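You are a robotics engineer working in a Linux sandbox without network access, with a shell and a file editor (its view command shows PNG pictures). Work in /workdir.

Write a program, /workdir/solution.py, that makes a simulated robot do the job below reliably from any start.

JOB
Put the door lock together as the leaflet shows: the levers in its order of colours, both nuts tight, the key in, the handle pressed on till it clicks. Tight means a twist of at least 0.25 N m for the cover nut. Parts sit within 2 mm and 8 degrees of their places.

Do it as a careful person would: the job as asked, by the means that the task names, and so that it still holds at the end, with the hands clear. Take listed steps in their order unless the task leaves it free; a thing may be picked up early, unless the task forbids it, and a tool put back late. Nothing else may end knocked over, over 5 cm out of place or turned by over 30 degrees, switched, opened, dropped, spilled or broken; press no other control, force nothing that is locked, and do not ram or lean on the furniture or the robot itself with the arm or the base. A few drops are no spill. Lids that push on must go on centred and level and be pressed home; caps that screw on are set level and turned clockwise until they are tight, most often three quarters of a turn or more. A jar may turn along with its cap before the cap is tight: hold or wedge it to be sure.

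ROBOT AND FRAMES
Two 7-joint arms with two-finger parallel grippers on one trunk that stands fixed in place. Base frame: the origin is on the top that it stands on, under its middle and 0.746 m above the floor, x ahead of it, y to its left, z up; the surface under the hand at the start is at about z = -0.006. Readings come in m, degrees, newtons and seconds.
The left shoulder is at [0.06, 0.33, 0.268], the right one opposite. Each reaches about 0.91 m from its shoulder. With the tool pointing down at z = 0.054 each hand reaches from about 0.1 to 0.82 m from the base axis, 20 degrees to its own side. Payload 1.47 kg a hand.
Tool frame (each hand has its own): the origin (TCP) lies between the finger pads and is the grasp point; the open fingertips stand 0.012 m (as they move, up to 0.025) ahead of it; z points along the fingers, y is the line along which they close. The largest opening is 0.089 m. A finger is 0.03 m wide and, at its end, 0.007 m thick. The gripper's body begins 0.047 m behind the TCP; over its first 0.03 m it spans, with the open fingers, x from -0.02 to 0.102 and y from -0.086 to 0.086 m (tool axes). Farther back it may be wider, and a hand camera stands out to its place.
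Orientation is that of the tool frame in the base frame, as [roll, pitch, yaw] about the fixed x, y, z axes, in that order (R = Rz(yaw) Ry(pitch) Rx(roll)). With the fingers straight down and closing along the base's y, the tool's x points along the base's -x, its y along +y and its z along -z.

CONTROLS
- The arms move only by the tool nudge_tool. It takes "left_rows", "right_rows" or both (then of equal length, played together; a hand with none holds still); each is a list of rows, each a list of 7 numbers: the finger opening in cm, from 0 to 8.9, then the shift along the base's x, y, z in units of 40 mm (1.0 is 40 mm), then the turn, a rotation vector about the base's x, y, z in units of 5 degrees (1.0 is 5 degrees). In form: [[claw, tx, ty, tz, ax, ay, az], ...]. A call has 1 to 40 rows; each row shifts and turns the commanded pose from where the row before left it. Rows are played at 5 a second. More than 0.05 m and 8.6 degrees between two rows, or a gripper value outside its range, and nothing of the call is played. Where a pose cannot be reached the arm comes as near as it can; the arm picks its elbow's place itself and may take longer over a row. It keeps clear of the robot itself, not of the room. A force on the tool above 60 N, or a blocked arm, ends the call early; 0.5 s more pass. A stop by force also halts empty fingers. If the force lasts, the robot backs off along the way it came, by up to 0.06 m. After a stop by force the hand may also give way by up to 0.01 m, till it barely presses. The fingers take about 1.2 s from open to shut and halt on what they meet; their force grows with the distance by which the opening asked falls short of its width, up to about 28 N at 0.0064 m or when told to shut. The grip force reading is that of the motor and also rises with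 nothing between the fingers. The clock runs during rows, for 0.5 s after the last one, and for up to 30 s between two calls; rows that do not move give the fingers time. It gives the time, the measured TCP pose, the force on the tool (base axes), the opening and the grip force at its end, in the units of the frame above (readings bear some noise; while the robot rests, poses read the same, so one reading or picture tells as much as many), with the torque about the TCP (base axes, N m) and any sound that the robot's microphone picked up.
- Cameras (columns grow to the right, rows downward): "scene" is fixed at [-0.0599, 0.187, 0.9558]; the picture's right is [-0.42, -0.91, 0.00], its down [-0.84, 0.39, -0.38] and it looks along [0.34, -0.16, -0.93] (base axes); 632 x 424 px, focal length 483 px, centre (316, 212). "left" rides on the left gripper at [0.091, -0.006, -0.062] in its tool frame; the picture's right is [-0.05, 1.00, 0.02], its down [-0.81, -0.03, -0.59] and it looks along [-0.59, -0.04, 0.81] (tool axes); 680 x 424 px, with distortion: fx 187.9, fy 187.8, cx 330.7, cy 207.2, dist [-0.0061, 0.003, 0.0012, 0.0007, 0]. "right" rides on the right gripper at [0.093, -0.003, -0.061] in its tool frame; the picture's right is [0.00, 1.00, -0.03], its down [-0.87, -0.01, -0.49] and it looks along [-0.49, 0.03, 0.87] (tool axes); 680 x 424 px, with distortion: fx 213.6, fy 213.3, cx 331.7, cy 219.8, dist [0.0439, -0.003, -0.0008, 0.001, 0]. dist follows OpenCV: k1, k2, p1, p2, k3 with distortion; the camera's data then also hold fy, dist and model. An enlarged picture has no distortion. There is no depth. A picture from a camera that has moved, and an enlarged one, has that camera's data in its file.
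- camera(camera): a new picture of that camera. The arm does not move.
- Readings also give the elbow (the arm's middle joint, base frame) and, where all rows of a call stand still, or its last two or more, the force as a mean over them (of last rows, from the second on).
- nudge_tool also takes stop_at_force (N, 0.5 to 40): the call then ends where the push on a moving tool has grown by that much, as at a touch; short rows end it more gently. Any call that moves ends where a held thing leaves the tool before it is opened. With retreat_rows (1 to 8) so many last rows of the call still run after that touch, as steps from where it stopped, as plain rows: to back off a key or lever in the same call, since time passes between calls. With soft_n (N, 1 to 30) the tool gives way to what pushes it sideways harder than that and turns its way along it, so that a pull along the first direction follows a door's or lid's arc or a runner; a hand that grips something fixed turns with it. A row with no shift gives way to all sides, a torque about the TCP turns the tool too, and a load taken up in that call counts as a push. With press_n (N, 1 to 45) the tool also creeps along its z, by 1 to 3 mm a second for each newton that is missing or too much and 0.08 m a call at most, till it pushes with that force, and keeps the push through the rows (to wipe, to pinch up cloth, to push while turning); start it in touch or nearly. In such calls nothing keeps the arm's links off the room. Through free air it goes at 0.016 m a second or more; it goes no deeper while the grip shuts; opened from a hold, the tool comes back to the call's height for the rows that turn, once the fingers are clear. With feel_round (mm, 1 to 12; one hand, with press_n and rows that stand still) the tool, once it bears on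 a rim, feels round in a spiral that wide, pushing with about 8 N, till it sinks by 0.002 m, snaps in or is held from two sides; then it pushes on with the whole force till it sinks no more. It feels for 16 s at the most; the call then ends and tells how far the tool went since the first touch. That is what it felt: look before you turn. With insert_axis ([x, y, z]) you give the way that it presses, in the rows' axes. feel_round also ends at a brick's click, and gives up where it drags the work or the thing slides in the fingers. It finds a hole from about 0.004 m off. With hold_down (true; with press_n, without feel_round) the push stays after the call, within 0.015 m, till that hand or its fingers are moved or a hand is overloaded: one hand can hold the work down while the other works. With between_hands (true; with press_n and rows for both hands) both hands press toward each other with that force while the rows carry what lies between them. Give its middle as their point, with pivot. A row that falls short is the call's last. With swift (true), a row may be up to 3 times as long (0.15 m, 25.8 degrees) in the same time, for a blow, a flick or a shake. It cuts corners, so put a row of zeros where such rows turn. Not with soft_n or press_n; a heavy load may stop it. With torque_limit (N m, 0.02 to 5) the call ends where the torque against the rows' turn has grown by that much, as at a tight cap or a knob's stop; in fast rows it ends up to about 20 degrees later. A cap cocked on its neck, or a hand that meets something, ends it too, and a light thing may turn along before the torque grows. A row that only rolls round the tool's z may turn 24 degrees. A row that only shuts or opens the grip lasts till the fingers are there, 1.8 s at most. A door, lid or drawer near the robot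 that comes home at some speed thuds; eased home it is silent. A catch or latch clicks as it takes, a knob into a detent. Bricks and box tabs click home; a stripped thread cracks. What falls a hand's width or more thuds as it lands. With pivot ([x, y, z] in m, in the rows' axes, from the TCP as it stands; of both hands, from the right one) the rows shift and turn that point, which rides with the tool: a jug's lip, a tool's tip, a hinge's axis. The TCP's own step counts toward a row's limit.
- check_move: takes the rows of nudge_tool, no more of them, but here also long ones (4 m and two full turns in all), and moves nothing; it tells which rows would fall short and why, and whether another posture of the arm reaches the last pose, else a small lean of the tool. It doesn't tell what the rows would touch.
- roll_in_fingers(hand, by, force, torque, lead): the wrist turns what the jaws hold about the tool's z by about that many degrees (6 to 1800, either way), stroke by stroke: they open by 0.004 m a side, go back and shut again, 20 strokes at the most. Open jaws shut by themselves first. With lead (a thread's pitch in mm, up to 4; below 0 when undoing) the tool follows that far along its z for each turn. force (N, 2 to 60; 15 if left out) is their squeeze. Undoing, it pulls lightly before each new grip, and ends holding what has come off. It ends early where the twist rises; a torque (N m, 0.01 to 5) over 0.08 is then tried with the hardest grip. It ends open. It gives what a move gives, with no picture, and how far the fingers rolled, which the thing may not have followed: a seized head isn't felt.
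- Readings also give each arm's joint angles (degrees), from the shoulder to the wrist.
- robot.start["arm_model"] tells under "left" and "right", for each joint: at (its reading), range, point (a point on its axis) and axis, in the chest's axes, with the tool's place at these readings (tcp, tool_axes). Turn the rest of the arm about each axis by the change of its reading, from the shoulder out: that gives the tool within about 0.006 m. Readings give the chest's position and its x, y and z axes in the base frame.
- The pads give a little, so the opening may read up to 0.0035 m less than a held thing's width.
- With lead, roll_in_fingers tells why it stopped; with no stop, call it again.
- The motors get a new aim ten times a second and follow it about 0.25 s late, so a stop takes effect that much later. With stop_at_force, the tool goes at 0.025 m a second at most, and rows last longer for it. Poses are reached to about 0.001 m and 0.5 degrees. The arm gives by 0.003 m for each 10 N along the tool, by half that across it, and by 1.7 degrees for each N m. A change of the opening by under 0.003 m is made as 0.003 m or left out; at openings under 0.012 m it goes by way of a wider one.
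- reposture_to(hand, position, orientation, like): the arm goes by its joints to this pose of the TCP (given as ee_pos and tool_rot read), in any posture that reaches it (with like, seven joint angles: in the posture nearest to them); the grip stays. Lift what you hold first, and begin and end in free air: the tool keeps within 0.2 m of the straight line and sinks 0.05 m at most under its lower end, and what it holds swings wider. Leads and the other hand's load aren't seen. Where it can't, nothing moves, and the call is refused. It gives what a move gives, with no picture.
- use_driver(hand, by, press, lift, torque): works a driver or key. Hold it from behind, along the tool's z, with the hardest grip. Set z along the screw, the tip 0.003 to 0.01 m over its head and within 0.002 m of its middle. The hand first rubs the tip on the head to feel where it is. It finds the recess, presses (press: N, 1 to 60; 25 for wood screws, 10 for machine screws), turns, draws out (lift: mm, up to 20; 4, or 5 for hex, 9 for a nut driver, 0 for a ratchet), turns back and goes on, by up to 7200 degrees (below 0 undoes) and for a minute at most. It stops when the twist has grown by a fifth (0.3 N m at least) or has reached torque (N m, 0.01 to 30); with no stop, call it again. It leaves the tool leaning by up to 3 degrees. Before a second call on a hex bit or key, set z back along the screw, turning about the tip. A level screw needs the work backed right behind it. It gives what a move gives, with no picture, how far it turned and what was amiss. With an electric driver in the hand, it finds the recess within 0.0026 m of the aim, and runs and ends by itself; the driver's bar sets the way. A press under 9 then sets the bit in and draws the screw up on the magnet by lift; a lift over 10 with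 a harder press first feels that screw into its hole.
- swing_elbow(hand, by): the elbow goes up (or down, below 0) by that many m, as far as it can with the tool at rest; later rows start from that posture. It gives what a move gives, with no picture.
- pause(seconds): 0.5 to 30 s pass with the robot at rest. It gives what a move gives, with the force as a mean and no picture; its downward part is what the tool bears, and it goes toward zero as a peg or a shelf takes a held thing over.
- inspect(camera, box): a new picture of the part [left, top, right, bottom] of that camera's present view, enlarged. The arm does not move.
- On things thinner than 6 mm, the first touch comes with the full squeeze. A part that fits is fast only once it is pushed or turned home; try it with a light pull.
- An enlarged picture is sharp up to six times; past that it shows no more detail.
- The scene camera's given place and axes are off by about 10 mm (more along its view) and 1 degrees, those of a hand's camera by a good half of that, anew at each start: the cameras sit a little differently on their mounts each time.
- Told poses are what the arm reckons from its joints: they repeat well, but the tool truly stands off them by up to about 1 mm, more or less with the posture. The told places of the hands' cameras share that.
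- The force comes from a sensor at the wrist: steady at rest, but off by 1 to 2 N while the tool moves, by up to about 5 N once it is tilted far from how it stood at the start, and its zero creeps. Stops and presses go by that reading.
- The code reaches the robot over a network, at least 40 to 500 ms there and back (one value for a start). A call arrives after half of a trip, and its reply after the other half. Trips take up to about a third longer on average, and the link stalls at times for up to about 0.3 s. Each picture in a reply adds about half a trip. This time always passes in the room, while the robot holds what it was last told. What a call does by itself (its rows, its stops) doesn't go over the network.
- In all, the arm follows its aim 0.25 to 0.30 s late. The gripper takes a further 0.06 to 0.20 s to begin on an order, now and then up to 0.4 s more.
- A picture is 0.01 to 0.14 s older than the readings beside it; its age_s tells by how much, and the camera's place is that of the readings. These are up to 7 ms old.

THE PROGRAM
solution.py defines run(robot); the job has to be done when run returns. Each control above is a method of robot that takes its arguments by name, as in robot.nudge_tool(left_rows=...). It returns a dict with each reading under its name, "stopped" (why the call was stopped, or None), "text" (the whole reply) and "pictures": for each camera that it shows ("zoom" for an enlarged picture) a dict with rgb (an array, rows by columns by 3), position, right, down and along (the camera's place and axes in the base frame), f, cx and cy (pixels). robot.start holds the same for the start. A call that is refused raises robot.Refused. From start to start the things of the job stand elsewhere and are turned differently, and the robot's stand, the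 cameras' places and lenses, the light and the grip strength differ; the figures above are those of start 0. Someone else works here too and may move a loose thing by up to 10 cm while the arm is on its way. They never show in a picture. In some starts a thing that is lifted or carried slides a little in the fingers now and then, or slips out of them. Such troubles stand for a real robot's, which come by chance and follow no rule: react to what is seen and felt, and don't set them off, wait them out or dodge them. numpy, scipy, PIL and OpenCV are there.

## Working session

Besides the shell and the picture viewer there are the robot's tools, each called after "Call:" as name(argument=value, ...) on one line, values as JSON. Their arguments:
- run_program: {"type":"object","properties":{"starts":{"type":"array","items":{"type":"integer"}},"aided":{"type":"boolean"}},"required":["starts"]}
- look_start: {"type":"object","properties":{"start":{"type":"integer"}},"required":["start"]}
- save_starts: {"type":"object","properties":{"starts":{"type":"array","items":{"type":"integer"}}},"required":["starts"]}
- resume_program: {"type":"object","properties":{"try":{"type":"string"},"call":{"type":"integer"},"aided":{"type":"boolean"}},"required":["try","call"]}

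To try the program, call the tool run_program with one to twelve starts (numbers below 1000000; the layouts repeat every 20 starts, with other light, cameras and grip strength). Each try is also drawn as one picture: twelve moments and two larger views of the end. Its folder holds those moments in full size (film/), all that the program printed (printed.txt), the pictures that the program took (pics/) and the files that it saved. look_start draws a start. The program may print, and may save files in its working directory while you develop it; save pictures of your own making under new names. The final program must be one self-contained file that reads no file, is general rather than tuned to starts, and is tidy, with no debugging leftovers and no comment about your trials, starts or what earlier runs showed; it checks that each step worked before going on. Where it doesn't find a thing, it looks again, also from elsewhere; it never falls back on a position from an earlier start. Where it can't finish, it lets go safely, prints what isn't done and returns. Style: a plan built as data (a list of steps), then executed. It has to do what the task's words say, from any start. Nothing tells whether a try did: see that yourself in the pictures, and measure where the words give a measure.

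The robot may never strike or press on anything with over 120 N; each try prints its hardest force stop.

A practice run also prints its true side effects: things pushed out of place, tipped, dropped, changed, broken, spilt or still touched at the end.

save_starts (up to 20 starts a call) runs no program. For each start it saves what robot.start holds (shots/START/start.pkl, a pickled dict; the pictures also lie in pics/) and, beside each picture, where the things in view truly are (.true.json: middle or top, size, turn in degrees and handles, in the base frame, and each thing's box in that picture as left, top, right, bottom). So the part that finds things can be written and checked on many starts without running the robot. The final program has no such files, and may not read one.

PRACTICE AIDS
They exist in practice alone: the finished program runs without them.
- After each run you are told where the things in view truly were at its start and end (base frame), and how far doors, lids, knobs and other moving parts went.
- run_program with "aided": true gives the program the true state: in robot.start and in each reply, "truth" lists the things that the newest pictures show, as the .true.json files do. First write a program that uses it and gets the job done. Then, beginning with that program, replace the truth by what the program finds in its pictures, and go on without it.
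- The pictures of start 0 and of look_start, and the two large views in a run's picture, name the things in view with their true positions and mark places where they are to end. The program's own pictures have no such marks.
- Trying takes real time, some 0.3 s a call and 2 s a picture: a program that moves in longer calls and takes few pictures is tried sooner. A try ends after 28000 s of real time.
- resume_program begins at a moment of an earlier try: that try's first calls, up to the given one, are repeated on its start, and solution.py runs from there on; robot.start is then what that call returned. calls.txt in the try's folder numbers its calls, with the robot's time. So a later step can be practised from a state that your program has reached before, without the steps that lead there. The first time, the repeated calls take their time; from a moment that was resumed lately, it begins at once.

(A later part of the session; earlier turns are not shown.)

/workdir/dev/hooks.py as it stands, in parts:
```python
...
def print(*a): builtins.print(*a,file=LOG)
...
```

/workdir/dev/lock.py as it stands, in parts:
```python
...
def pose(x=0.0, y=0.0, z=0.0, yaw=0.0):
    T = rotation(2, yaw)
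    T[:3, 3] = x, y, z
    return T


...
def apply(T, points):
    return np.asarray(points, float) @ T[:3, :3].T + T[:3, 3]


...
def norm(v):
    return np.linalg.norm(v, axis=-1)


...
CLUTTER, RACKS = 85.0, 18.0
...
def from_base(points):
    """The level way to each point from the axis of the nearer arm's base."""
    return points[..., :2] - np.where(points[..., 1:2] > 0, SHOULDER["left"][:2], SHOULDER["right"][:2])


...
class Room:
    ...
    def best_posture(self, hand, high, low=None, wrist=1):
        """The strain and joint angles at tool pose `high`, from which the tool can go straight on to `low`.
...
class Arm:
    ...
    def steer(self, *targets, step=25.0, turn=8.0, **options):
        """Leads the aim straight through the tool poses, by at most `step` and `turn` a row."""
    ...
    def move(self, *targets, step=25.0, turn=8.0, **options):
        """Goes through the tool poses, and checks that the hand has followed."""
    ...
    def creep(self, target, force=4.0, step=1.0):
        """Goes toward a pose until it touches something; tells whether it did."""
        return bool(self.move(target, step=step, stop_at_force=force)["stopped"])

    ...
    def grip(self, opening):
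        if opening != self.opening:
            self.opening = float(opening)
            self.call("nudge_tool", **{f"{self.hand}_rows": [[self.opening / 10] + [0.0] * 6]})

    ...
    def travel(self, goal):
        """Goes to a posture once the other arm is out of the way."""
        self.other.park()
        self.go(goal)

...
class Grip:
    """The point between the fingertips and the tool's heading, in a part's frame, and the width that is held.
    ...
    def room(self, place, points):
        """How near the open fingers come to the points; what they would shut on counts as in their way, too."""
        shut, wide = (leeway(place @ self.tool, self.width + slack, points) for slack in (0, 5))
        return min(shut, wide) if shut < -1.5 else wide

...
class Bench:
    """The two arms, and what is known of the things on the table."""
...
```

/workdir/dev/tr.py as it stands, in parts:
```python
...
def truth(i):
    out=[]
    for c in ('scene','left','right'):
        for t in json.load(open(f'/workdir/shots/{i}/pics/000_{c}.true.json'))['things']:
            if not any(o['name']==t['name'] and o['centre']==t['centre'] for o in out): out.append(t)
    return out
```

```bash
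cd /workdir; grep -h "meet the robot's body" runs/0[3-6]*/log.txt | wc -l; grep -c "meet the robot's body" runs/0[3-6]*/log.txt | grep -v ":0"; ls runs | grep -E "start(0|20|40|60|80|100|120|140)$"
```

```text
74
runs/030_start35/log.txt:9
runs/037_start68/log.txt:1
runs/038_start75/log.txt:10
runs/040_start75/log.txt:23
runs/044_start80/log.txt:5
runs/044_start88/log.txt:1
runs/045_start115/log.txt:1
runs/056_start110/log.txt:5
runs/057_start130/log.txt:2
runs/060_start140/log.txt:17
002_start0
003_start0
006_start20
010_start20
028_start40
031_start60
044_start80
045_start100
060_start140
```

```bash
cd /workdir; for r in 044_start80 045_start100 045_start115 056_start110 057_start130 044_start88; do echo "--- $r"; grep -B3 "meet the robot's body" runs/$r/log.txt | cut -c1-250 | head -24; done
```

```text
--- 044_start80
   #310 REFUSED the robot refused reposture_to: it found no way there; nothing moved
   #311 t619 r repos [190.3 372.4 234.1] g26.2 F [-0.9 -1.8 -0.4] [ 46.  31.  38. 100.  53.  11. -70.] cl15  
   #312 REFUSED the robot refused reposture_to: it found no way there; nothing moved
   #313 t621 r nudge [162.9 323.9 149.4] g26.2 F [-1.3 -1.4  0. ]  right hand out of reach, approached as far as the arm can: row 5 (row 5: the arm would meet the robot's body; short by 0.005 m and 1.0 degrees)
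--
   #315 REFUSED the robot refused reposture_to: it found no way there; nothing moved
   #316 t630 r repos [226.8 344.4 214.4] g26.2 F [-1.1 -1.5 -0.2] [ 26.  38.  50. 108. -44.   2.  -1.] cl27  
   #317 REFUSED the robot refused reposture_to: it found no way there; nothing moved
   #318 t633 r nudge [162.3 315.5 134.5] g26.2 F [-1.2 -1.4 -0.4]  right hand out of reach, approached as far as the arm can: row 5 (row 5: the arm would meet the robot's body; short by 0.01 m and 1.0 degrees)
      fit88 v110 spacer: 0.83 seen 176 [ 0.4   0.88  0.18 -0.01  0.06 -0.  ] 0.0s 
   #320 t635 r nudge [162.4 314.8 129.6] g26.2 F [-1.1 -1.2 -0.2] {'stop_at_force': 6} right hand out of reach, approached as far as the arm can: row 2 (row 2: the arm would meet the robot's body; short by 0.005 m and 0.0 degrees)
--
   #335 t663 r repos [251.1 358.  134.2] g26.2 F [-0.5 -0.6 -0.3] [ 35.  51.  52.  87. -54.  38.  41.] cl59  
   #336 t665 r repos [213.3 346.1 127.1] g26.2 F [-0.9 -0.8 -0.4] [ 29.  50.  54.  99. -63.  22.  30.] cl25  
   #337 REFUSED the robot refused reposture_to: it found no way there; nothing moved
   #338 t667 r nudge [163.8 316.1 127.1] g26.2 F [-1.2 -1.  -0.5]  right hand out of reach, approached as far as the arm can: row 3 (row 3: the arm would meet the robot's body; short by 0.008 m and 3.0 degrees)
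      fit90 v112 spacer: 0.81 seen 184 [ 0.29  0.71  0.16  0.01  0.06 -0.  ] 0.0s 
   #340 t670 r nudge [163.7 316.2 118.3] g26.2 F [-1.2 -1.7 -0.2] {'stop_at_force': 6} right hand out of reach, approached as far as the arm can: row 3 (row 3: the arm would meet the robot's body; short by 0.005 m and 0.0 degrees)
--- 045_start100
--- 045_start115
   #74 t149 l repos [132.1 234.5 135.8] g34.0 F [-0.5 -0.2  0.5] [-136.  -86.   63.  161.   42.  118.  -46.] cl32  
      fit17 v39 follower: 0.88 seen 229 [ 0.51 -0.05  0.27 -0.02  0.01  0.19] 0.0s 
   #76 t151 l nudge [132.2 234.4 135.9] g29.2 F [-0.1 -0.2  0.5]  
   #77 t155 l nudge [123.8 245.6  65.3] g29.2 F [-0.1  0.2  0.5] {'stop_at_force': 6} left hand out of reach, approached as far as the arm can: row 16 (row 16: the arm would meet the robot's body; short by 0.005 m and 0.0 degrees)
--- 056_start110
   #123 REFUSED the robot refused reposture_to: it found no way there; nothing moved
   #124 t237 l repos [ 69.5 181.9 152.8] g88.7 F [-0.4  0.3 -0.2] [ -62.  -75.  -56.  167.  -24.   87. -124.] cl15  
   #125 REFUSED the robot refused reposture_to: it found no way there; nothing moved
   #126 t238 l nudge [ 58.3 210.8 124.9] g88.7 F [-0.5  0.6  0. ]  left hand out of reach, approached as far as the arm can: row 3 (row 3: the arm would meet the robot's body; short by 0.006 m and 2.0 degrees)
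--
   #137 t273 l repos [ 87.9 173.4 165.1] g88.7 F [-1.1  0.7 -0.5] [127.  88. 102. 161. -27.  91. -94.] cl38  
   #138 REFUSED the robot refused reposture_to: it found no way there; nothing moved
   #139 REFUSED the robot refused reposture_to: it found no way there; nothing moved
   #140 t275 l nudge [104.  218.5 132.8] g88.7 F [-0.8  0.3  0.1]  left hand out of reach, approached as far as the arm can: row 3 (row 3: the arm would meet the robot's body; short by 0.008 m and 2.0 degrees)
--
   #162 t322 l repos [205.7 261.5 119.4] g88.7 F [ 0.  -0.2  0.8] [-87. -61.  72. 155.  33.  91. 128.] cl36  
   #163 t324 l repos [185.7 285.7 120.6] g88.7 F [ 0.2 -0.6  0.4] [-68. -72.  70. 162.  34.  94. 117.] cl16  
   #164 REFUSED the robot refused reposture_to: it found no way there; nothing moved
   #165 t325 l nudge [174.  293.9 120.6] g88.7 F [ 0.  -0.6  0.2]  left hand out of reach, approached as far as the arm can: row 3 (row 3: the arm would meet the robot's body; short by 0.005 m and 5.0 degrees)
--
   #173 t353 l repos [ 88.5 173.1 165.7] g88.7 F [-1.2  0.5 -0.5] [126.  88. 102. 162. -26.  91. -94.] cl39  
   #174 REFUSED the robot refused reposture_to: it found no way there; nothing moved
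   #175 REFUSED the robot refused reposture_to: it found no way there; nothing moved
   #176 t354 l nudge [104.7 219.1 131.9] g88.7 F [-0.8  0.7 -0.1]  left hand out of reach, approached as far as the arm can: row 3 (row 3: the arm would meet the robot's body; short by 0.007 m and 2.0 degrees)
--
   #197 t399 l repos [205.9 261.2 119.9] g88.7 F [ 0.3 -0.2  0.6] [-87. -62.  72. 155.  33.  91. 128.] cl37  
   #198 t400 l repos [185.6 285.9 120.7] g88.7 F [ 0.3 -0.5  0.5] [-68. -72.  70. 161.  34.  94. 117.] cl16  
   #199 REFUSED the robot refused reposture_to: it found no way there; nothing moved
   #200 t402 l nudge [173.8 294.1 120.5] g88.7 F [ 0.2 -0.4  0.2]  left hand out of reach, approached as far as the arm can: row 3 (row 3: the arm would meet the robot's body; short by 0.005 m and 5.0 degrees)
--- 057_start130
   #392 t1098 l repos [ 46.2 187.8 151.8] g88.7 F [ 0.  -0.2 -0.5] [-81. -52. -23. 166.  -9.  83. -73.] cl18  
   #393 t1100 l repos [ 46.8 200.5 143.9] g88.7 F [-0.1 -0.3 -0.2] [ -81.  -54.  -32.  168.  -10.   84. -100.] cl17  
   #394 REFUSED the robot refused reposture_to: it found no way there; nothing moved
   #395 t1102 l nudge [ 51.1 210.  138.2] g88.7 F [-0.1  0.  -0.2]  left hand out of reach, approached as far as the arm can: row 4 (row 4: the arm would meet the robot's body; short by 0.004 m and 7.0 degrees)
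--
   #411 t1158 l repos [ 44.5 187.2 152.1] g88.7 F [ 0.1 -0.3 -0.6] [-80. -52. -24. 166.  -9.  83. -73.] cl17  
   #412 t1160 l repos [ 45.  201.  144.2] g88.7 F [ 0.2 -0.3  0. ] [ -81.  -54.  -33.  168.  -11.   84. -100.] cl17  
   #413 REFUSED the robot refused reposture_to: it found no way there; nothing moved
   #414 t1162 l nudge [ 49.  210.  138.4] g88.7 F [-0.2  0.   0.1]  left hand out of reach, approached as far as the arm can: row 4 (row 4: the arm would meet the robot's body; short by 0.004 m and 7.0 degrees)
--- 044_start88
   #35 t40 r nudge [ 234.7 -272.4  122.4] g88.7 F [ 0.2 -0.3  0.2]  
      fit4 v18 gauge: 0.69 seen 1329 [-0.13  0.11  0.16 -0.02  0.03 -0.01] 0.0s 
      fit5 v18 gauge: 0.70 seen 1329 [-0. -0. -0. -0.  0.  0.] 0.0s 
   #37 t41 r nudge [ 235.1 -272.5   98.8] g88.7 F [ 0.1  0.  -0.1]  right hand out of reach, approached as far as the arm can: row 2 (row 2: the arm would meet the robot's body; short by 0.016 m and 0.0 degrees)
```

```bash
cd /workdir && cat src/60_parts.py; ls runs/060_start140 runs/060_start140/film
```

```text
# ---------------------------------------------------------------- the parts, their grips and their seats

LEVER_HUES = {"red": 355, "yellow": 45, "green": 120, "blue": 222}
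LEVERS = [f"{which} lever" for which in ("first", "second", "third", "fourth")]
LEVER_LABEL = np.array([(x, y, LEVER_THICKNESS) for x in range(11, 22, 2) for y in range(-4, 7, 2)])
UP, ACROSS = pose(), pose(yaw=90)
X_UP, X_DOWN, Y_UP, Y_DOWN = rotation(1, -90), rotation(1, 90), rotation(0, 90), rotation(0, -90)
LEAN_COSTS = {(0, 0): 0, (-20, 2): 10, (15, 2): 12, (-45, 2): 14, (28, 2): 18, (1, 2): 22, (-1, 2): 22, (30, 19): 26}
END_ON_COSTS = {(-20, 2): 22, (-45, 2): 45}


@dataclass
class Grip:
    """The point between the fingertips and the tool's heading, in a part's frame, and the width that is held.

    A tool that leans, toward its camera if by more than zero, has the fingers' lower corners beside that point.
    A grip has a cost if it keeps the camera from seeing what matters. A spare one cannot bring the part to its seat.
    """
    frame: np.ndarray
    width: float
    lean: float = 0.0
    beside: float = 0.0
    cost: float = 0.0
    spare: bool = False

    @property
    def slant(self):
        """How much lower the fingers' ends are at those corners than at the part."""
        return max(self.beside - 2, 0) * np.tan(np.radians(abs(self.lean)))

    @property
    def sunk(self):
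        """How far the corners are below the point, which only a tall part has room for."""
        return np.clip(self.frame[2, 3] - 10, 0, self.slant)

    @property
    def tool(self):
        side = np.sign(self.lean)
        leaning = pose(self.beside * side, 0, 4 - self.sunk) @ rotation(1, self.lean) @ pose(-11.85 * side, 0, -4)
        return self.frame @ leaning @ DOWN @ pose(z=-fingertip(self.width))

    def raised(self, height):
        return pose(*self.frame[:3, 2] * height) @ self.tool

    def lowest(self, place):
        """How low the fingers' rounded corners come when the part is at a place."""
        corners = [(*xy, fingertip(self.width) - 4) for xy in rectangle(-11.85, 11.85, -self.width / 2, self.width / 2)]
        return apply(place @ self.tool, corners)[:, 2].min() - 4

    def room(self, place, points):
        """How near the open fingers come to the points; what they would shut on counts as in their way, too."""
        shut, wide = (leeway(place @ self.tool, self.width + slack, points) for slack in (0, 5))
        return min(shut, wide) if shut < -1.5 else wide

    def as_held(self, held):
        """The same grip on a part that has this pose in the tool's frame."""
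        return replace(self, frame=inv(self.tool @ held) @ self.frame)

    def clears(self, other):
        """Whether the hand has room to open beside fingers that hold the same part in another grip."""
        return leeway(inv(other.tool) @ self.tool, self.width + 10, draw_fingers(other.width).surface()) > 2


def grips(point, width, *headings, cost=0.0):
    return [Grip(pose(*point, heading), width, cost=cost) for heading in headings]


def spares(point, depth, width, *attitudes):
    """Spare grips for a part that has fallen into these attitudes; the fingertips go some depth below the point."""
    return [Grip(pose(*point) @ inv(attitude) @ pose(z=-depth, yaw=heading), width, spare=True)
            for attitude in attitudes for heading in (0, 180)]


def pinches(points):
    """Where pads that come from above and close along y find two sides of a body facing each other.

    Gives the point between the fingertips, the width there, and how far the hold is from the body's and pads' middles.
    """
    x, y, z = points.T
    for tip in {max(z.min() + 0.2, z.max() - depth) for depth in (5, 9, 14, 20, 28)}:
        for middle in np.arange(x.min() - 9, x.max() + 9, 3):
            between = y[(abs(x - middle) < 16) & (z > tip)]
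            on_pads = (abs(x - middle) < 10.5) & (z > tip + 2.1)
            if on_pads.any():
                ends = between.min(), between.max()
                one, other = (points[on_pads & (abs(y - end) < 0.5)][:, ::2] for end in ends)
                facing = one[(norm(one[:, None] - other) < 1 + 0.15 * np.ptp(ends)).any(1)]
                if len(facing) and 2 < np.ptp(ends) < 70:
                    hold = facing[:, 0].mean()
                    yield (middle, np.mean(ends), tip), np.ptp(ends), abs(hold - x.mean()) + abs(hold - middle)


def resized(T, size):
    return pose(*T[:3, 3] * (size - 1)) @ T


@dataclass(eq=False)
class Part:
    """A thing on the table.

    seat: its place in the case's frame; entry: the height in that frame at which it may first touch on its way in;
    period: the turn after which it looks the same, 0 if it is round; rest: its height over the table at the start;
    berth: middle and radius of the area on the stand where it waits; socketed: it stands in a hole there;
    drop: how far over its seat the fingers run out of room; mate: the part that it goes onto; wobble: how far it
    may lean; play: how far from its seat it may seem to be when it has been set in; weight: the most that it weighs;
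    clarity: the share of its edges that pictures from several sides can agree on.
    """
    name: str
    shape: Shape
    seat: np.ndarray = field(default_factory=pose)
    entry: float = RIM
    grips: list = ()
    period: float = 360
    rest: float = 0.0
    berth: tuple = None
    socketed: bool = False
    drop: float = 0.0
    mate: str = None
    coiled: bool = False
    wobble: float = 0.4
    play: float = 2.0
    weight: float = 1.2
    clarity: float = 1.0
    colour: str = None
    place: np.ndarray = None
    home: np.ndarray = None
    fitted: np.ndarray = None
    lost: bool = True
    disturbed: bool = False
    hemmed_in: bool = False
    tried: tuple = ()

    def scaled(self, size):
        return replace(self, shape=self.shape.scaled(size), seat=resized(self.seat, size), entry=self.entry * size,
                       grips=[replace(g, frame=resized(g.frame, size), width=g.width * size) for g in self.grips],
                       rest=self.rest * size, berth=self.berth and tuple(size * np.array(self.berth)))

    def span(self, grip):
        """How far it reaches below and above the fingertips."""
        heights = apply(inv(grip.frame), self.shape.surface())[:, 2]
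        return -heights.min(), heights.max()

    def leaning_grips(self):
        """Its grips with each lean that leaves enough of it between the pads, and the rest clear of the hand."""
        costs = LEAN_COSTS | END_ON_COSTS if self.socketed else LEAN_COSTS
        leaning = (replace(grip, lean=lean, beside=beside, cost=grip.cost + cost)
                   for (lean, beside), cost in costs.items() for grip in self.grips)
        return [grip for grip in leaning if self.span(grip)[1] + grip.sunk - grip.slant > 2.3
                and not (grip.spare and (grip.slant or leeway(grip.tool, grip.width + 3, self.shape.surface()) < 0))]

    def improvised_grips(self):
        """Spare grips for it as it lies now, closing along one of its own axes or level."""
        axes = [axis for axis in self.place[:3, :3].T if abs(axis[2]) < 0.72]
        level = [apply(pose(yaw=yaw), unit(axes[0] * (1, 1, 0))) for yaw in range(0, 180, 15)]
        for closing in axes + level:
            frame, ahead = pose(), unit(np.cross(closing, (0, 0, 1)))
            frame[:3, :3] = self.place[:3, :3].T @ np.c_[ahead, closing, np.cross(ahead, closing)]
            for point, width, off in pinches(self.shape.moved(inv(frame)).surface()):
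                for heading in (0, 180):
                    yield Grip(frame @ pose(*point, heading), width, cost=10 + off / 2, spare=True)

    def improvised_pushes(self):
        """Where shut fingertips can come down on it as it lies now."""
        points = apply(self.place, self.shape.surface())
        for shift, yaw in itertools.product([(0, 0), *disc(8, n=8), *disc(16, n=12)], range(0, 360, 15)):
            frame = pose(*points.mean(0)[:2] + shift, 0, yaw)
            heights = points[box_distance(apply(inv(frame), points)[:, :2], (-12, -6), (12, 6)) < 0, 2]
            if len(heights) > 20:
                yield Grip(inv(self.place) @ frame @ pose(z=heights.max()), 0, cost=norm(shift) / 4)

    def takeovers(self, hold):
        """The grips with which one hand can take it from the other's hold."""
        for plain, yaw in itertools.product(self.leaning_grips, range(0, 360, self.period or 90)):
            grip = replace(plain, frame=pose(yaw=yaw) @ plain.frame)
            if not grip.spare and grip.clears(hold) and hold.clears(grip):
                yield grip

    def laid(self, frame):
        """The pose in which it lies on the origin with one of its frames upright."""
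        points = apply(inv(frame), self.shape.surface())
        return pose(*-(points.min(0) + points.max(0))[:2] / 2, -points[:, 2].min()) @ inv(frame)

    @property
    def attitudes(self):
        """Its poses on the origin with each side up that it can be gripped from."""
        return list({tuple(grip.frame[:3, 2].round(2)): self.laid(grip.frame) for grip in self.grips}.values())

    @property
    def tumbles(self):
        """Its turns with any side up, evenly spread."""
        return [rotation(0, tilt) @ pose(yaw=yaw) for tilt in range(0, 181, 18)
                for yaw in np.linspace(0, self.period, int(self.period / 20 * np.sin(np.radians(tilt))) + 1, False)]

    @property
    def fallen(self):
        """Whether it may have fallen, and then lie anyhow."""
        return self.disturbed and bool(self.grips)

    def alike(self, T):
        """The poses in which it looks as it does in T."""
        return [T @ pose(yaw=yaw) for yaw in range(0, 360, self.period or 15)]

    def nearest(self, T, like):
        """Of the poses that look like T, the one that is turned most like another."""
        return min(self.alike(T), key=lambda option: abs(yaw_of(inv(option) @ like)))

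    def seated(self, T):
        """Whether a pose in the case's frame is its seat."""
        off, point = inv(self.nearest(self.seat, T)) @ T, self.shape.middle * (not self.socketed)
        turn = max(tilt_of(off), abs(yaw_of(off)) if self.period else 0)
        return norm(apply(off, point) - point) < self.play and turn < 2.2 * self.play


COVER_GRIPS = grips((4, -5.8, 3.8), 15.13, 0, 180) + grips((7.7, -3, 3.8), 32.63, 90, -90)
LATCH_GRIPS = (grips((14.8, -1.5, 10.5), 29.63, 90, -90) + spares((9.6, 0, 18.8), 8, 26.48, UP)
               + spares((-32, 7.65, 3.75), 4, 5.2, DOWN) + spares((-32, 7.65, 3.75), 4, 7.5, Y_UP, Y_DOWN))
DEAD_BOLT_GRIPS = (grips((16.75, 0, 6), 33.5, 90, -90) + spares((14, 0, 19.1), 10, 29.12, UP)
                   + spares((-57, 0.95, 0), 6, 21.12, DOWN) + spares((-43, 0, 1.72), 7, 3.45, Y_UP, Y_DOWN))
LEVER_GRIPS = (grips((41, 0, 0.2), 24.9, 0, 180) + spares((3, 0, 1.37), 1.17, 24.2, DOWN)
               + spares((22.8, 0, 1.37), 1.17, 60.75, ACROSS, ACROSS @ DOWN))
ROSE_GRIPS = grips((0, 0, 1.2), 40.6, 0) + spares((0, 0, 0), 6.6, 40.6, DOWN)[:1]
FOLLOWER_SIDES = X_UP @ pose(yaw=12), X_DOWN @ pose(yaw=-12)
FOLLOWER_GRIPS = (grips((0, 0, 16), 18.3, 0, 180) + grips((0, 0, 20), 18.3, *range(30, 360, 60))
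                  + spares((0, 0, 0), 10, 18.3, ACROSS @ DOWN) + spares((0, 8.1, 6.5), 4, 34.3, *FOLLOWER_SIDES)
                  + spares((0, 0, 12.37), 3, 24.75, *(ACROSS @ side for side in FOLLOWER_SIDES)))
NUT_GRIPS = (grips((0, 0, 12), 22.9, 0) + spares((0, 0, 0), 7, 13.4, DOWN)[:1] + spares((0, 0, 0.8), 7, 13.4, X_UP)
             + spares((0, 0, 9.5), 5, 19, ACROSS @ X_UP) + spares((0, 0, 13), 5, 22.9, rotation(1, -60)))
HANDLE_GRIPS = (grips((-12, 0, 31), 17.8, 0) + grips((-12, 0, 31), 17.8, 180, cost=25)
                + spares((-65, 0, 44.75), 6, 17.8, Y_UP, Y_DOWN)
                + spares((0, 0, 5), 6, 18.5, ACROSS @ Y_UP, ACROSS @ Y_DOWN))
SPRING_GRIPS = grips((0, 0, -2), 27.4, 90) + spares((0, 0, 0), 2.6, 2 * SPRING_RADIUS, UP)[:1]
KEY_GRIPS = (grips((0, 0, 52), 4.6, 90) + grips((0, 0, 52), 4.6, -90, cost=5)
             + spares((0, -3.6, 11), 2.3, 12.9, X_UP, X_DOWN)
             + spares((0, 0, 14), 2.8, 5.72, ACROSS @ Y_UP, ACROSS @ rotation(0, -81.3)))
SPINDLE_GRIPS = grips((0, 0, 43), 7.68, 0) + spares((0, 0, 10), 3, 7.68, X_UP)


def list_parts(size):
    parts = [
        Part("case", draw_case(), wobble=0.1),
        Part("stand", draw_stand(), wobble=0.1),
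        Part("cover", draw_cover(), pose(z=RIM), 39.5, COVER_GRIPS, rest=15.5, weight=8),
        Part("latch bolt", draw_latch(), pose(56.4, 31.0, FLOOR), RIM, LATCH_GRIPS, weight=4),
        Part("dead bolt", draw_dead_bolt(), pose(52.2, -11.65, FLOOR), RIM, DEAD_BOLT_GRIPS, weight=5),
        *(Part(name, draw_lever(), pose(*PIVOT, 6.2 + layer * LEVER_THICKNESS), RIM, LEVER_GRIPS, rest=15)
          for layer, name in enumerate(LEVERS)),
        Part("rose", draw_rose(), pose(*HUB, LID), 59.4, ROSE_GRIPS, period=0, mate="spindle"),
        Part("follower", draw_follower(), pose(*HUB, FLOOR), RIM, FOLLOWER_GRIPS, play=2.7),
        *(Part(f"{which} nut", draw_nut(), pose(*stud, LID + THREAD), 39.5, NUT_GRIPS, period=0, play=3)
          for which, stud in zip(("first", "second"), STUDS)),
        Part("spacer", draw_spacer(), pose(*PIVOT, 17.2), RIM, grips((0, 0, 0.6), 15.56, 0), period=0),
        Part("handle", draw_handle(), pose(*HUB, 35.4), 59.4, HANDLE_GRIPS, rest=STAND_TOP, berth=(15, 30, 40),
             mate="spindle", wobble=1.5, play=7, weight=1.4),
        Part("spring", draw_spring(), pose(41.7, 26.1, 14.1), 28, SPRING_GRIPS, period=180, rest=26.3,
             berth=(50, -16, 38), drop=9.4, coiled=True, play=7, clarity=0.8),
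        Part("key", draw_key(), pose(*KEYWAY, FLOOR), LID, KEY_GRIPS, rest=2.9, berth=(-14.75, -18.35, 5),
             socketed=True, mate="cover", wobble=2, play=3.5, weight=0.25),
        Part("spindle", draw_spindle(), pose(*HUB, FLOOR), LID, SPINDLE_GRIPS, period=90, rest=2.9,
             berth=(-67.7, -18.3, 5), socketed=True, mate="follower", wobble=2, play=3, weight=0.25),
    ]
    return {part.name: part.scaled(size) for part in parts}


def colour_of(pixels):
    """The lever colour that the pixels show, if any."""
    if len(pixels):
        hue, saturation, _ = cv2.cvtColor(np.float32([[np.median(pixels, axis=0)]]), cv2.COLOR_RGB2HSV)[0, 0]
        if saturation > 0.08:
            return min(LEVER_HUES, key=lambda colour: abs(wrap(hue - LEVER_HUES[colour])))
    return None
runs/060_start140:
calls.txt
ck.pkl
film
film.png
log.txt
pics
printed.txt
solution.py
views.pkl

runs/060_start140/film:
00_0s.png
01_29s.png
02_93s.png
03_140s.png
04_178s.png
05_226s.png
06_283s.png
07_350s.png
08_448s.png
09_615s.png
10_760s.png
11_893s.png
```

```bash
cd /workdir && cat dev/part.sh dev/full.py; cat runs/043*/solution.py | head -60; cat src/10_geometry.py | head -60
```

```text
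#!/bin/bash
# part.sh "name,name": solution that does only these parts
cat > /workdir/solution.py <<E
import sys; sys.path.insert(0,'/workdir/dev')
import hooks
import lock as K
def run(robot):
    try: K.execute(K.Bench(robot),[s for s in K.PLAN if s.part is None or s.part in '$1'.split(',')])
    finally: hooks.save()
E
import sys; sys.path.insert(0,'/workdir/dev')
import hooks
import lock as K
hooks.STATE['echo']=False
def run(robot):
    try: K.run(robot)
    finally: hooks.save(truth=robot.start.get('truth'))
import sys; sys.path.insert(0,'/workdir/dev')
import hooks
from lock import *
import lock as K
import re
hooks.STATE['verbose']=False
def run(robot):
    b=Bench(robot);L,R=b.arms
    def test(arm,base,az,lean,roll,zs,gap=28):
        ax=pose(*SHOULDER[base][:2],0,az)
        tool=lambda d,z: ax@pose(d,0,z)@rotation(1,lean)@pose(yaw=roll)@DOWN@pose(z=-fingertip(gap))
        c,q=b.room.best_posture(arm.hand,tool(180,130),tool(170,40))
        if c==np.inf: return hooks.print('skip',arm.hand,base,az,lean,roll)
        try: arm.travel(q);arm.grip(gap)
        except Setback as e: return hooks.print(e)
        hooks.print(arm.hand,az,'lean',lean,'roll',roll,'gap',gap)
        for z in zs:
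            if arm.creep(tool(130,z),4,5): hooks.print('touch');break
            r=arm.move(tool(74,z),step=3,stop_at_force=4)
            hooks.print('  ',z,apply(inv(ax)@arm.tool,(0,0,fingertip(gap))).round(),arm.joints.round(),r['stopped'],r['text'][:60] if 'reach' in r['text'] else '')
            arm.aim=arm.tool
            arm.move(tool(130,z))
        arm.move(tool(180,130))
    test(L,'left',-48,45,180,(20,12,60))
    test(L,'left',-48,55,180,(20,60))
    test(L,'left',-48,30,0,(20,8,45))
    test(R,'left',-48,45,180,(20,12,60))
"""Assembles the mortice lock as its leaflet shows.

The hand cameras find the parts and measure them against drawings of their edges. The plan is a list of
steps, each of which picks one part, seats it, and checks the result. Lengths are in mm, angles in degrees.
"""
import contextlib
import functools
import itertools
import re
from dataclasses import dataclass, field, replace

import cv2
import numpy as np
from scipy.spatial.transform import Rotation


# ---------------------------------------------------------------- geometry

def rotation(axis, angle):
    """4 x 4 turn (or a stack of them) about the x, y or z axis (0, 1, 2)."""
    a = np.radians(np.asarray(angle, float))
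    T = np.tile(np.eye(4), a.shape + (1, 1))
    i, j = (axis + 1) % 3, (axis + 2) % 3
    T[..., i, i] = T[..., j, j] = np.cos(a)
    T[..., j, i] = np.sin(a)
    T[..., i, j] = -np.sin(a)
    return T


def pose(x=0.0, y=0.0, z=0.0, yaw=0.0):
    T = rotation(2, yaw)
    T[:3, 3] = x, y, z
    return T


def twist(v):
    """Pose from a shift and a rotation vector."""
    T = pose(*v[:3])
    T[:3, :3] = cv2.Rodrigues(np.radians(np.asarray(v[3:6], float)))[0]
    return T


def turn_of(T):
    return Rotation.from_matrix(T[:3, :3]).as_rotvec(degrees=True)


def twist_of(T):
    return np.r_[T[:3, 3], turn_of(T)]


def yaw_of(T):
    return np.degrees(np.arctan2(T[1, 0], T[0, 0]))


def tilt_of(T):
    return np.degrees(np.arccos(np.clip(T[2, 2], -1, 1)))


def apply(T, points):
    return np.asarray(points, float) @ T[:3, :3].T + T[:3, 3]
```

View /workdir/runs/060_start140/film/10_760s.png

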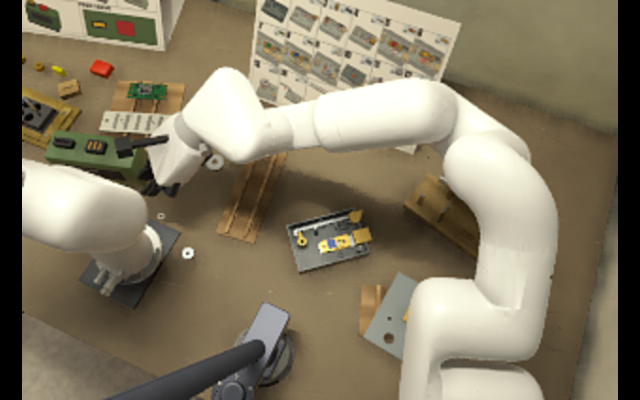

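```bash
cd /workdir; cat > solution.py <<'E'
import sys; sys.path.insert(0,'/workdir/dev')
import hooks
from lock import *
import lock as K
hooks.STATE['verbose']=False
def run(robot):
    b=Bench(robot);L,R=b.arms
    b.room.table=-6
    b.room.blocks["other job"] = pose(), (130, 390, -50), (700, 1200, b.room.table + CLUTTER)
    sk=K.skirting
    def test(arm,lean,yaw,zs,gap=26):
        g=Grip(pose(0,0,0.6),15.3,lean,2)
        base=pose(154,320,-6,yaw)@g.tool
        tool=lambda d,z: pose(d,-0.1*d,z)@base
        K.skirting=sk
        c,q=b.room.best_posture(arm.hand,tool(45,110),tool(10,10))
        if c==np.inf: return hooks.print('skip',arm.hand,lean,yaw)
        try: arm.travel(q);arm.grip(gap)
        except Setback as e: return hooks.print(e)
        K.skirting=lambda T:T
        hooks.print(arm.hand,'lean',lean,'yaw',yaw,'gap',gap,'tip0',norm(from_base(apply(base,(0,0,24)))).round(1),apply(base,(0,0,24))[2].round(1))
        for z in zs:
            if arm.creep(tool(40 if z>20 else 25,z),4,5): hooks.print('touch');break
            r=arm.steer(tool(-3 if z>20 else -12,z),step=2,stop_at_force=4)
            tip=apply(arm.tool,(0,0,24))
            hooks.print('  ',z,'tip r',norm(from_base(tip)).round(1),'z',tip[2].round(),'tcp r',norm(from_base(arm.tool[:3,3])).round(1),r['stopped'],r['text'][60:150] if 'reach' in r['text'] else '')
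            arm.aim=arm.tool
            arm.move(tool(40 if z>20 else 25,z))
        arm.move(tool(45,20),tool(45,110))
        K.skirting=sk
    zs=(100,80,60,40,28,18,11,6)
    test(R,28,0,zs)
    test(R,-45,120,zs)
    test(L,-45,-135,zs)
E
```

```text
(no output)
```

Call:
run_program(starts=[140], aided=true)

```text
start 140: the program ran to its end; ended at 135 s after 57 calls; force stops 0; side effects: none; picture: runs/061_start140/film.png
truly, at the start (base frame, m): lock case middle [0.247, -0.013, 0.013], turned -49.0 degrees; red lock lever middle [0.373, 0.19, 0.01], turned -72.0 degrees; yellow lock lever middle [0.258, 0.173, 0.01], turned -81.0 degrees; green lock lever middle [0.206, 0.162, 0.01], turned 96.0 degrees; blue lock lever middle [0.318, 0.18, 0.01], turned 99.0 degrees; latch bolt middle [0.42, -0.04, 0.003], turned -91.0 degrees; dead bolt middle [0.377, 0.021, 0.003], turned -95.0 degrees; brass follower middle [0.431, 0.264, 0.006], turned -16.0 degrees; nylon spacer middle [0.154, 0.32, -0.004], turned -78.0 degrees; handle rose middle [0.31, 0.282, -0.003], turned -111.0 degrees; lock cover middle [0.171, -0.208, 0.015], turned -6.0 degrees; square spindle middle [0.399, -0.151, 0.025], turned 152.0 degrees; door key middle [0.386, -0.202, 0.033], turned -114.0 degrees; coil spring middle [0.367, -0.272, 0.02], turned 76.0 degrees; cover nut middle [0.402, 0.367, 0.003], turned 113.0 degrees; cover nut middle [0.106, 0.223, 0.003], turned 124.0 degrees
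truly, at the end (base frame, m): lock case middle [0.247, -0.013, 0.013], turned -49.0 degrees; red lock lever middle [0.373, 0.19, 0.01], turned -72.0 degrees; yellow lock lever middle [0.258, 0.173, 0.01], turned -81.0 degrees; green lock lever middle [0.206, 0.162, 0.01], turned 96.0 degrees; blue lock lever middle [0.318, 0.18, 0.01], turned 99.0 degrees; latch bolt middle [0.42, -0.04, 0.003], turned -91.0 degrees; dead bolt middle [0.377, 0.021, 0.003], turned -95.0 degrees; brass follower middle [0.431, 0.264, 0.006], turned -16.0 degrees; nylon spacer middle [0.154, 0.32, -0.004], turned -78.0 degrees; handle rose middle [0.31, 0.282, -0.003], turned -111.0 degrees; lock cover middle [0.171, -0.208, 0.015], turned -6.0 degrees; square spindle middle [0.399, -0.151, 0.025], turned 152.0 degrees; door key middle [0.386, -0.202, 0.033], turned -114.0 degrees; coil spring middle [0.367, -0.272, 0.02], turned 76.0 degrees; cover nut middle [0.402, 0.367, 0.003], turned 113.0 degrees; cover nut middle [0.106, 0.223, 0.003], turned 124.0 degrees
```

```bash
cd /workdir && cat runs/061_start140/log.txt | cut -c1-200; cat runs/061_start140/printed.txt | head -40 | cut -c1-200; cat runs/043*/log.txt runs/043*/printed.txt | cut -c1-160 | head -30
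```

```text
right lean 28 yaw 0 gap 26 tip0 84.7 1.5
   100 tip r 88.0 z 101.0 tcp r 99.1 None 
   80 tip r 99.4 z 82.0 tcp r 110.7 None 
   60 tip r 98.8 z 62.0 tcp r 110.0 None 
   40 tip r 98.9 z 42.0 tcp r 110.2 None 
   28 tip r 98.7 z 29.0 tcp r 109.8 None 
   18 tip r 94.4 z 19.0 tcp r 105.7 None 
   11 tip r 90.8 z 13.0 tcp r 101.9 None 
   6 tip r 87.9 z 7.0 tcp r 99.1 None 
right lean -45 yaw 120 gap 26 tip0 89.8 4.8
   100 tip r 95.6 z 105.0 tcp r 105.5 None 
   80 tip r 103.0 z 85.0 tcp r 113.0 None 
   60 tip r 107.2 z 65.0 tcp r 117.1 None 
   40 tip r 107.0 z 45.0 tcp r 117.0 None 
   28 tip r 106.9 z 33.0 tcp r 116.8 None 
   18 tip r 107.5 z 23.0 tcp r 117.5 None 
   11 tip r 102.4 z 16.0 tcp r 112.2 None 
   6 tip r 99.3 z 11.0 tcp r 109.3 None 
skip left -45 -135
left -48 lean 45 roll 180 gap 28
   20 [86.  1. 20.] [-128.  -57.   95.  159.   46.   88.  136.] None 
   12 [79. -1. 12.] [-128.  -58.   97.  160.   48.   87.  135.] None 
   60 [90. -0. 60.] [-123.  -59.   84.  158.   39.   95.  135.] None 
left -48 lean 55 roll 180 gap 28
   20 [87.  1. 20.] [-129.   40.   71.  153.  -32.   81. -148.] None 
   60 [88. -1. 59.] [-139.   37.   85.  154.  -26.   87. -150.] None 
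left -48 lean 30 roll 0 gap 28
   20 [88.  1. 20.] [-47. -24.  -1. 176.  -0.  59.   0.] None 
   8 [82. -1.  8.] [-47. -23.  -2. 178.  -1.  55.   0.] None 
   45 [92.  0. 45.] [-48. -30.  -0. 174.  -0.  66.   0.] None 
right -48 lean 45 roll 180 gap 28
   20 [87.  1. 20.] [  34.   42.   46.  117.   52.   15. -114.] None 
   12 [79. -1. 12.] [  36.   44.   46.  117.   53.   13. -116.] None 
   60 [91.  0. 60.] [  34.   35.   45.  119.   52.   20. -110.] None 
```

```bash
cd /workdir/dev && cat tr.py tp.py | head -80; export OMP_NUM_THREADS=1; python - <<'E'
from tr import truth
import numpy as np
for i in range(20):
    try: t=truth(i)
    except Exception as e: print(i,e); continue
    for o in (t.values() if isinstance(t,dict) else t):
        p=o.get('middle') or o.get('top')
        if p is None: continue
        p=np.array(p)*1000
        b=np.array([60,330*np.sign(p[1])]); d=p[:2]-b
        if np.hypot(*d)<150: print(i,o.get('name'),p.round(),'r',round(np.hypot(*d)),'az',round(np.degrees(np.arctan2(d[1],d[0]))))
E
```

```text
import json,pickle
def truth(i):
    out=[]
    for c in ('scene','left','right'):
        for t in json.load(open(f'/workdir/shots/{i}/pics/000_{c}.true.json'))['things']:
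            if not any(o['name']==t['name'] and o['centre']==t['centre'] for o in out): out.append(t)
    return out
"""offline planner test"""
from ld import *
import lock as K,sys
LEAF={20:(498,100,-88,.912),21:(521,-104,-107,.897),22:(482,-434,-92,1.026),23:(517,1,-93,.917),25:(549,27,-82,1.016),26:(510,-1,-96,1),27:(504,-325,-89,.967),28:(508,-329,-94,.977),29:(526,-93,-96,.887),30:(493,-49,-98,1),31:(579,-344,-89,1),34:(500,-153,-89,.906),35:(503,58,-86,.99),36:(457,-200,-86,.99),24:(509,10,-95,1)}
def truths(s):
    try: return pickle.load(open('tt%d.pkl'%s,'rb'))
    except Exception:
        T=survey(s)[1]
        for t in truth(s%20): T.setdefault(t['name'],t)
        pickle.dump(T,open('tt%d.pkl'%s,'wb'));return T
NAMES={'case':('lock case',0,0),'cover':('lock cover',0,0),'latch bolt':('latch bolt',-44,0),'dead bolt':('dead bolt',-19.5,0),'rose':('handle rose',0,0),'follower':('brass follower',0,8),'first nut':('cover nut',0,0),'second nut':('cover nut 2',0,0),'spacer':('nylon spacer',0,0),'handle':('door handle',-49,0),'spring':('coil spring',0,0),'key':('door key',0,0),'spindle':('square spindle',0,0),**{n:(c+' lock lever',22.8,0) for n,c in zip(LEVERS,LEVER_HUES)}}
ORDER=['latch bolt','follower','spring','dead bolt']+LEVERS+['spacer','cover','first nut','second nut','key','spindle','rose','handle']
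def make(s):
    T=truths(s);b=ck('033_start45','set_in latch bolt')['bench'];z=T['lock case']['foot_top_z'][0]*1000
    b.size=T['lock case']['size'][0]/.145;b.parts=list_parts(b.size);b.room=Room(table=z)
    for a in b.arms: a.room=b.room
    k,p=(np.array(T[n]['centre'])*1000 for n in('door key','square spindle'))
    st=pose(*k[:2],z,np.degrees(np.arctan2(*(k-p)[1::-1])))@pose(14.75,18.35);b.note(b.parts['stand'],st)
    for n,(m,x,y) in NAMES.items():
        P=b.parts[n]
        if m in T: b.note(P,tpose(T[m],z+P.rest)@pose(-x,-y))
        elif n=='handle': b.note(P,st@pose(60,30,P.rest))
    x,y,yaw,sz=LEAF.get(s,(520,b.case.place[1,3],-92,1));sh=pose(x,y,z,yaw)@LEAFLET_SLOPE
    b.room.blocks['leaflet']=sh,sz*np.array([-222,0,-300]),sz*np.array([222,322,0]);b.room.back=apply(sh,(0,322*sz,0))[0]+20
    b.fence();b.room.right=min(b.room.right,*(apply(p.place,p.shape.edges[:,:3])[:,1].min()-130 for p in b.parts.values() if not p.lost));return b
MOVES=[]
def follow(self,stations):
    for q in stations: self.readings[self.hand+'_joint angles']=q*JOINT_SIGN[self.hand];MOVES.append(q);self.tool=self.aim=link_poses(self.hand,q)[-1]
if __name__=='__main__':
  Arm.follow=follow
  for s in map(int,sys.argv[1:]):
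    b=make(s);o=[];t0=time.time();MOVES.clear()
    for n in ORDER:
        P=b.parts[n];nn=n[:3]+n[-1]
        if P.lost: continue
        try:
            arm,grip,place,q=choose(b,P);c1=approach(b,arm,P,place,grip,q[5])[0];c2,_,q2=to_seat(b,arm,P,grip,q[5]);c3=onward(b,arm,P,grip,q[5])
            if c3<c2: c2,_,q2=to_vacancy(b,arm,P,grip,q[5]);nn+='DETOUR'
            if c1>9 or c2>12 or grip.lean or grip.cost: o.append('%s:%s%.0f+%.0f(l%.0f)'%(nn,arm.hand[0]+('L%d '%grip.lean if grip.lean else '')+'S'*grip.spare+'F'*int(q[5]<0)+'f'*int(q2[5]<0),c1,c2,leeway(place@grip.tool,grip.width+5,b.surroundings(P).surface())))
            g=q;arm.travel(q);arm.part,arm.held=P,inv(grip.tool);g=q2;arm.travel(q2)
        except (Setback,Defeat) as e: o.append('%s:NOHAND'%nn if 'no hand' in str(e) else '\n   %s:NOWAY %s solo=%s %s->%s other %s\n'%(nn,arm.hand[0],bool(route(b.room,arm.hand,arm.joints,g,arm.load)),arm.joints.astype(int),g.astype(int),arm.other.joints.astype(int)))
        for a in b.arms: a.part=None
        P.fitted=P.seat;P.tried=(P.place@P.grips[0].tool,)
    print(s,'%.0fs %d moves'%(time.time()-t0,len(MOVES)),*o,flush=True)
```

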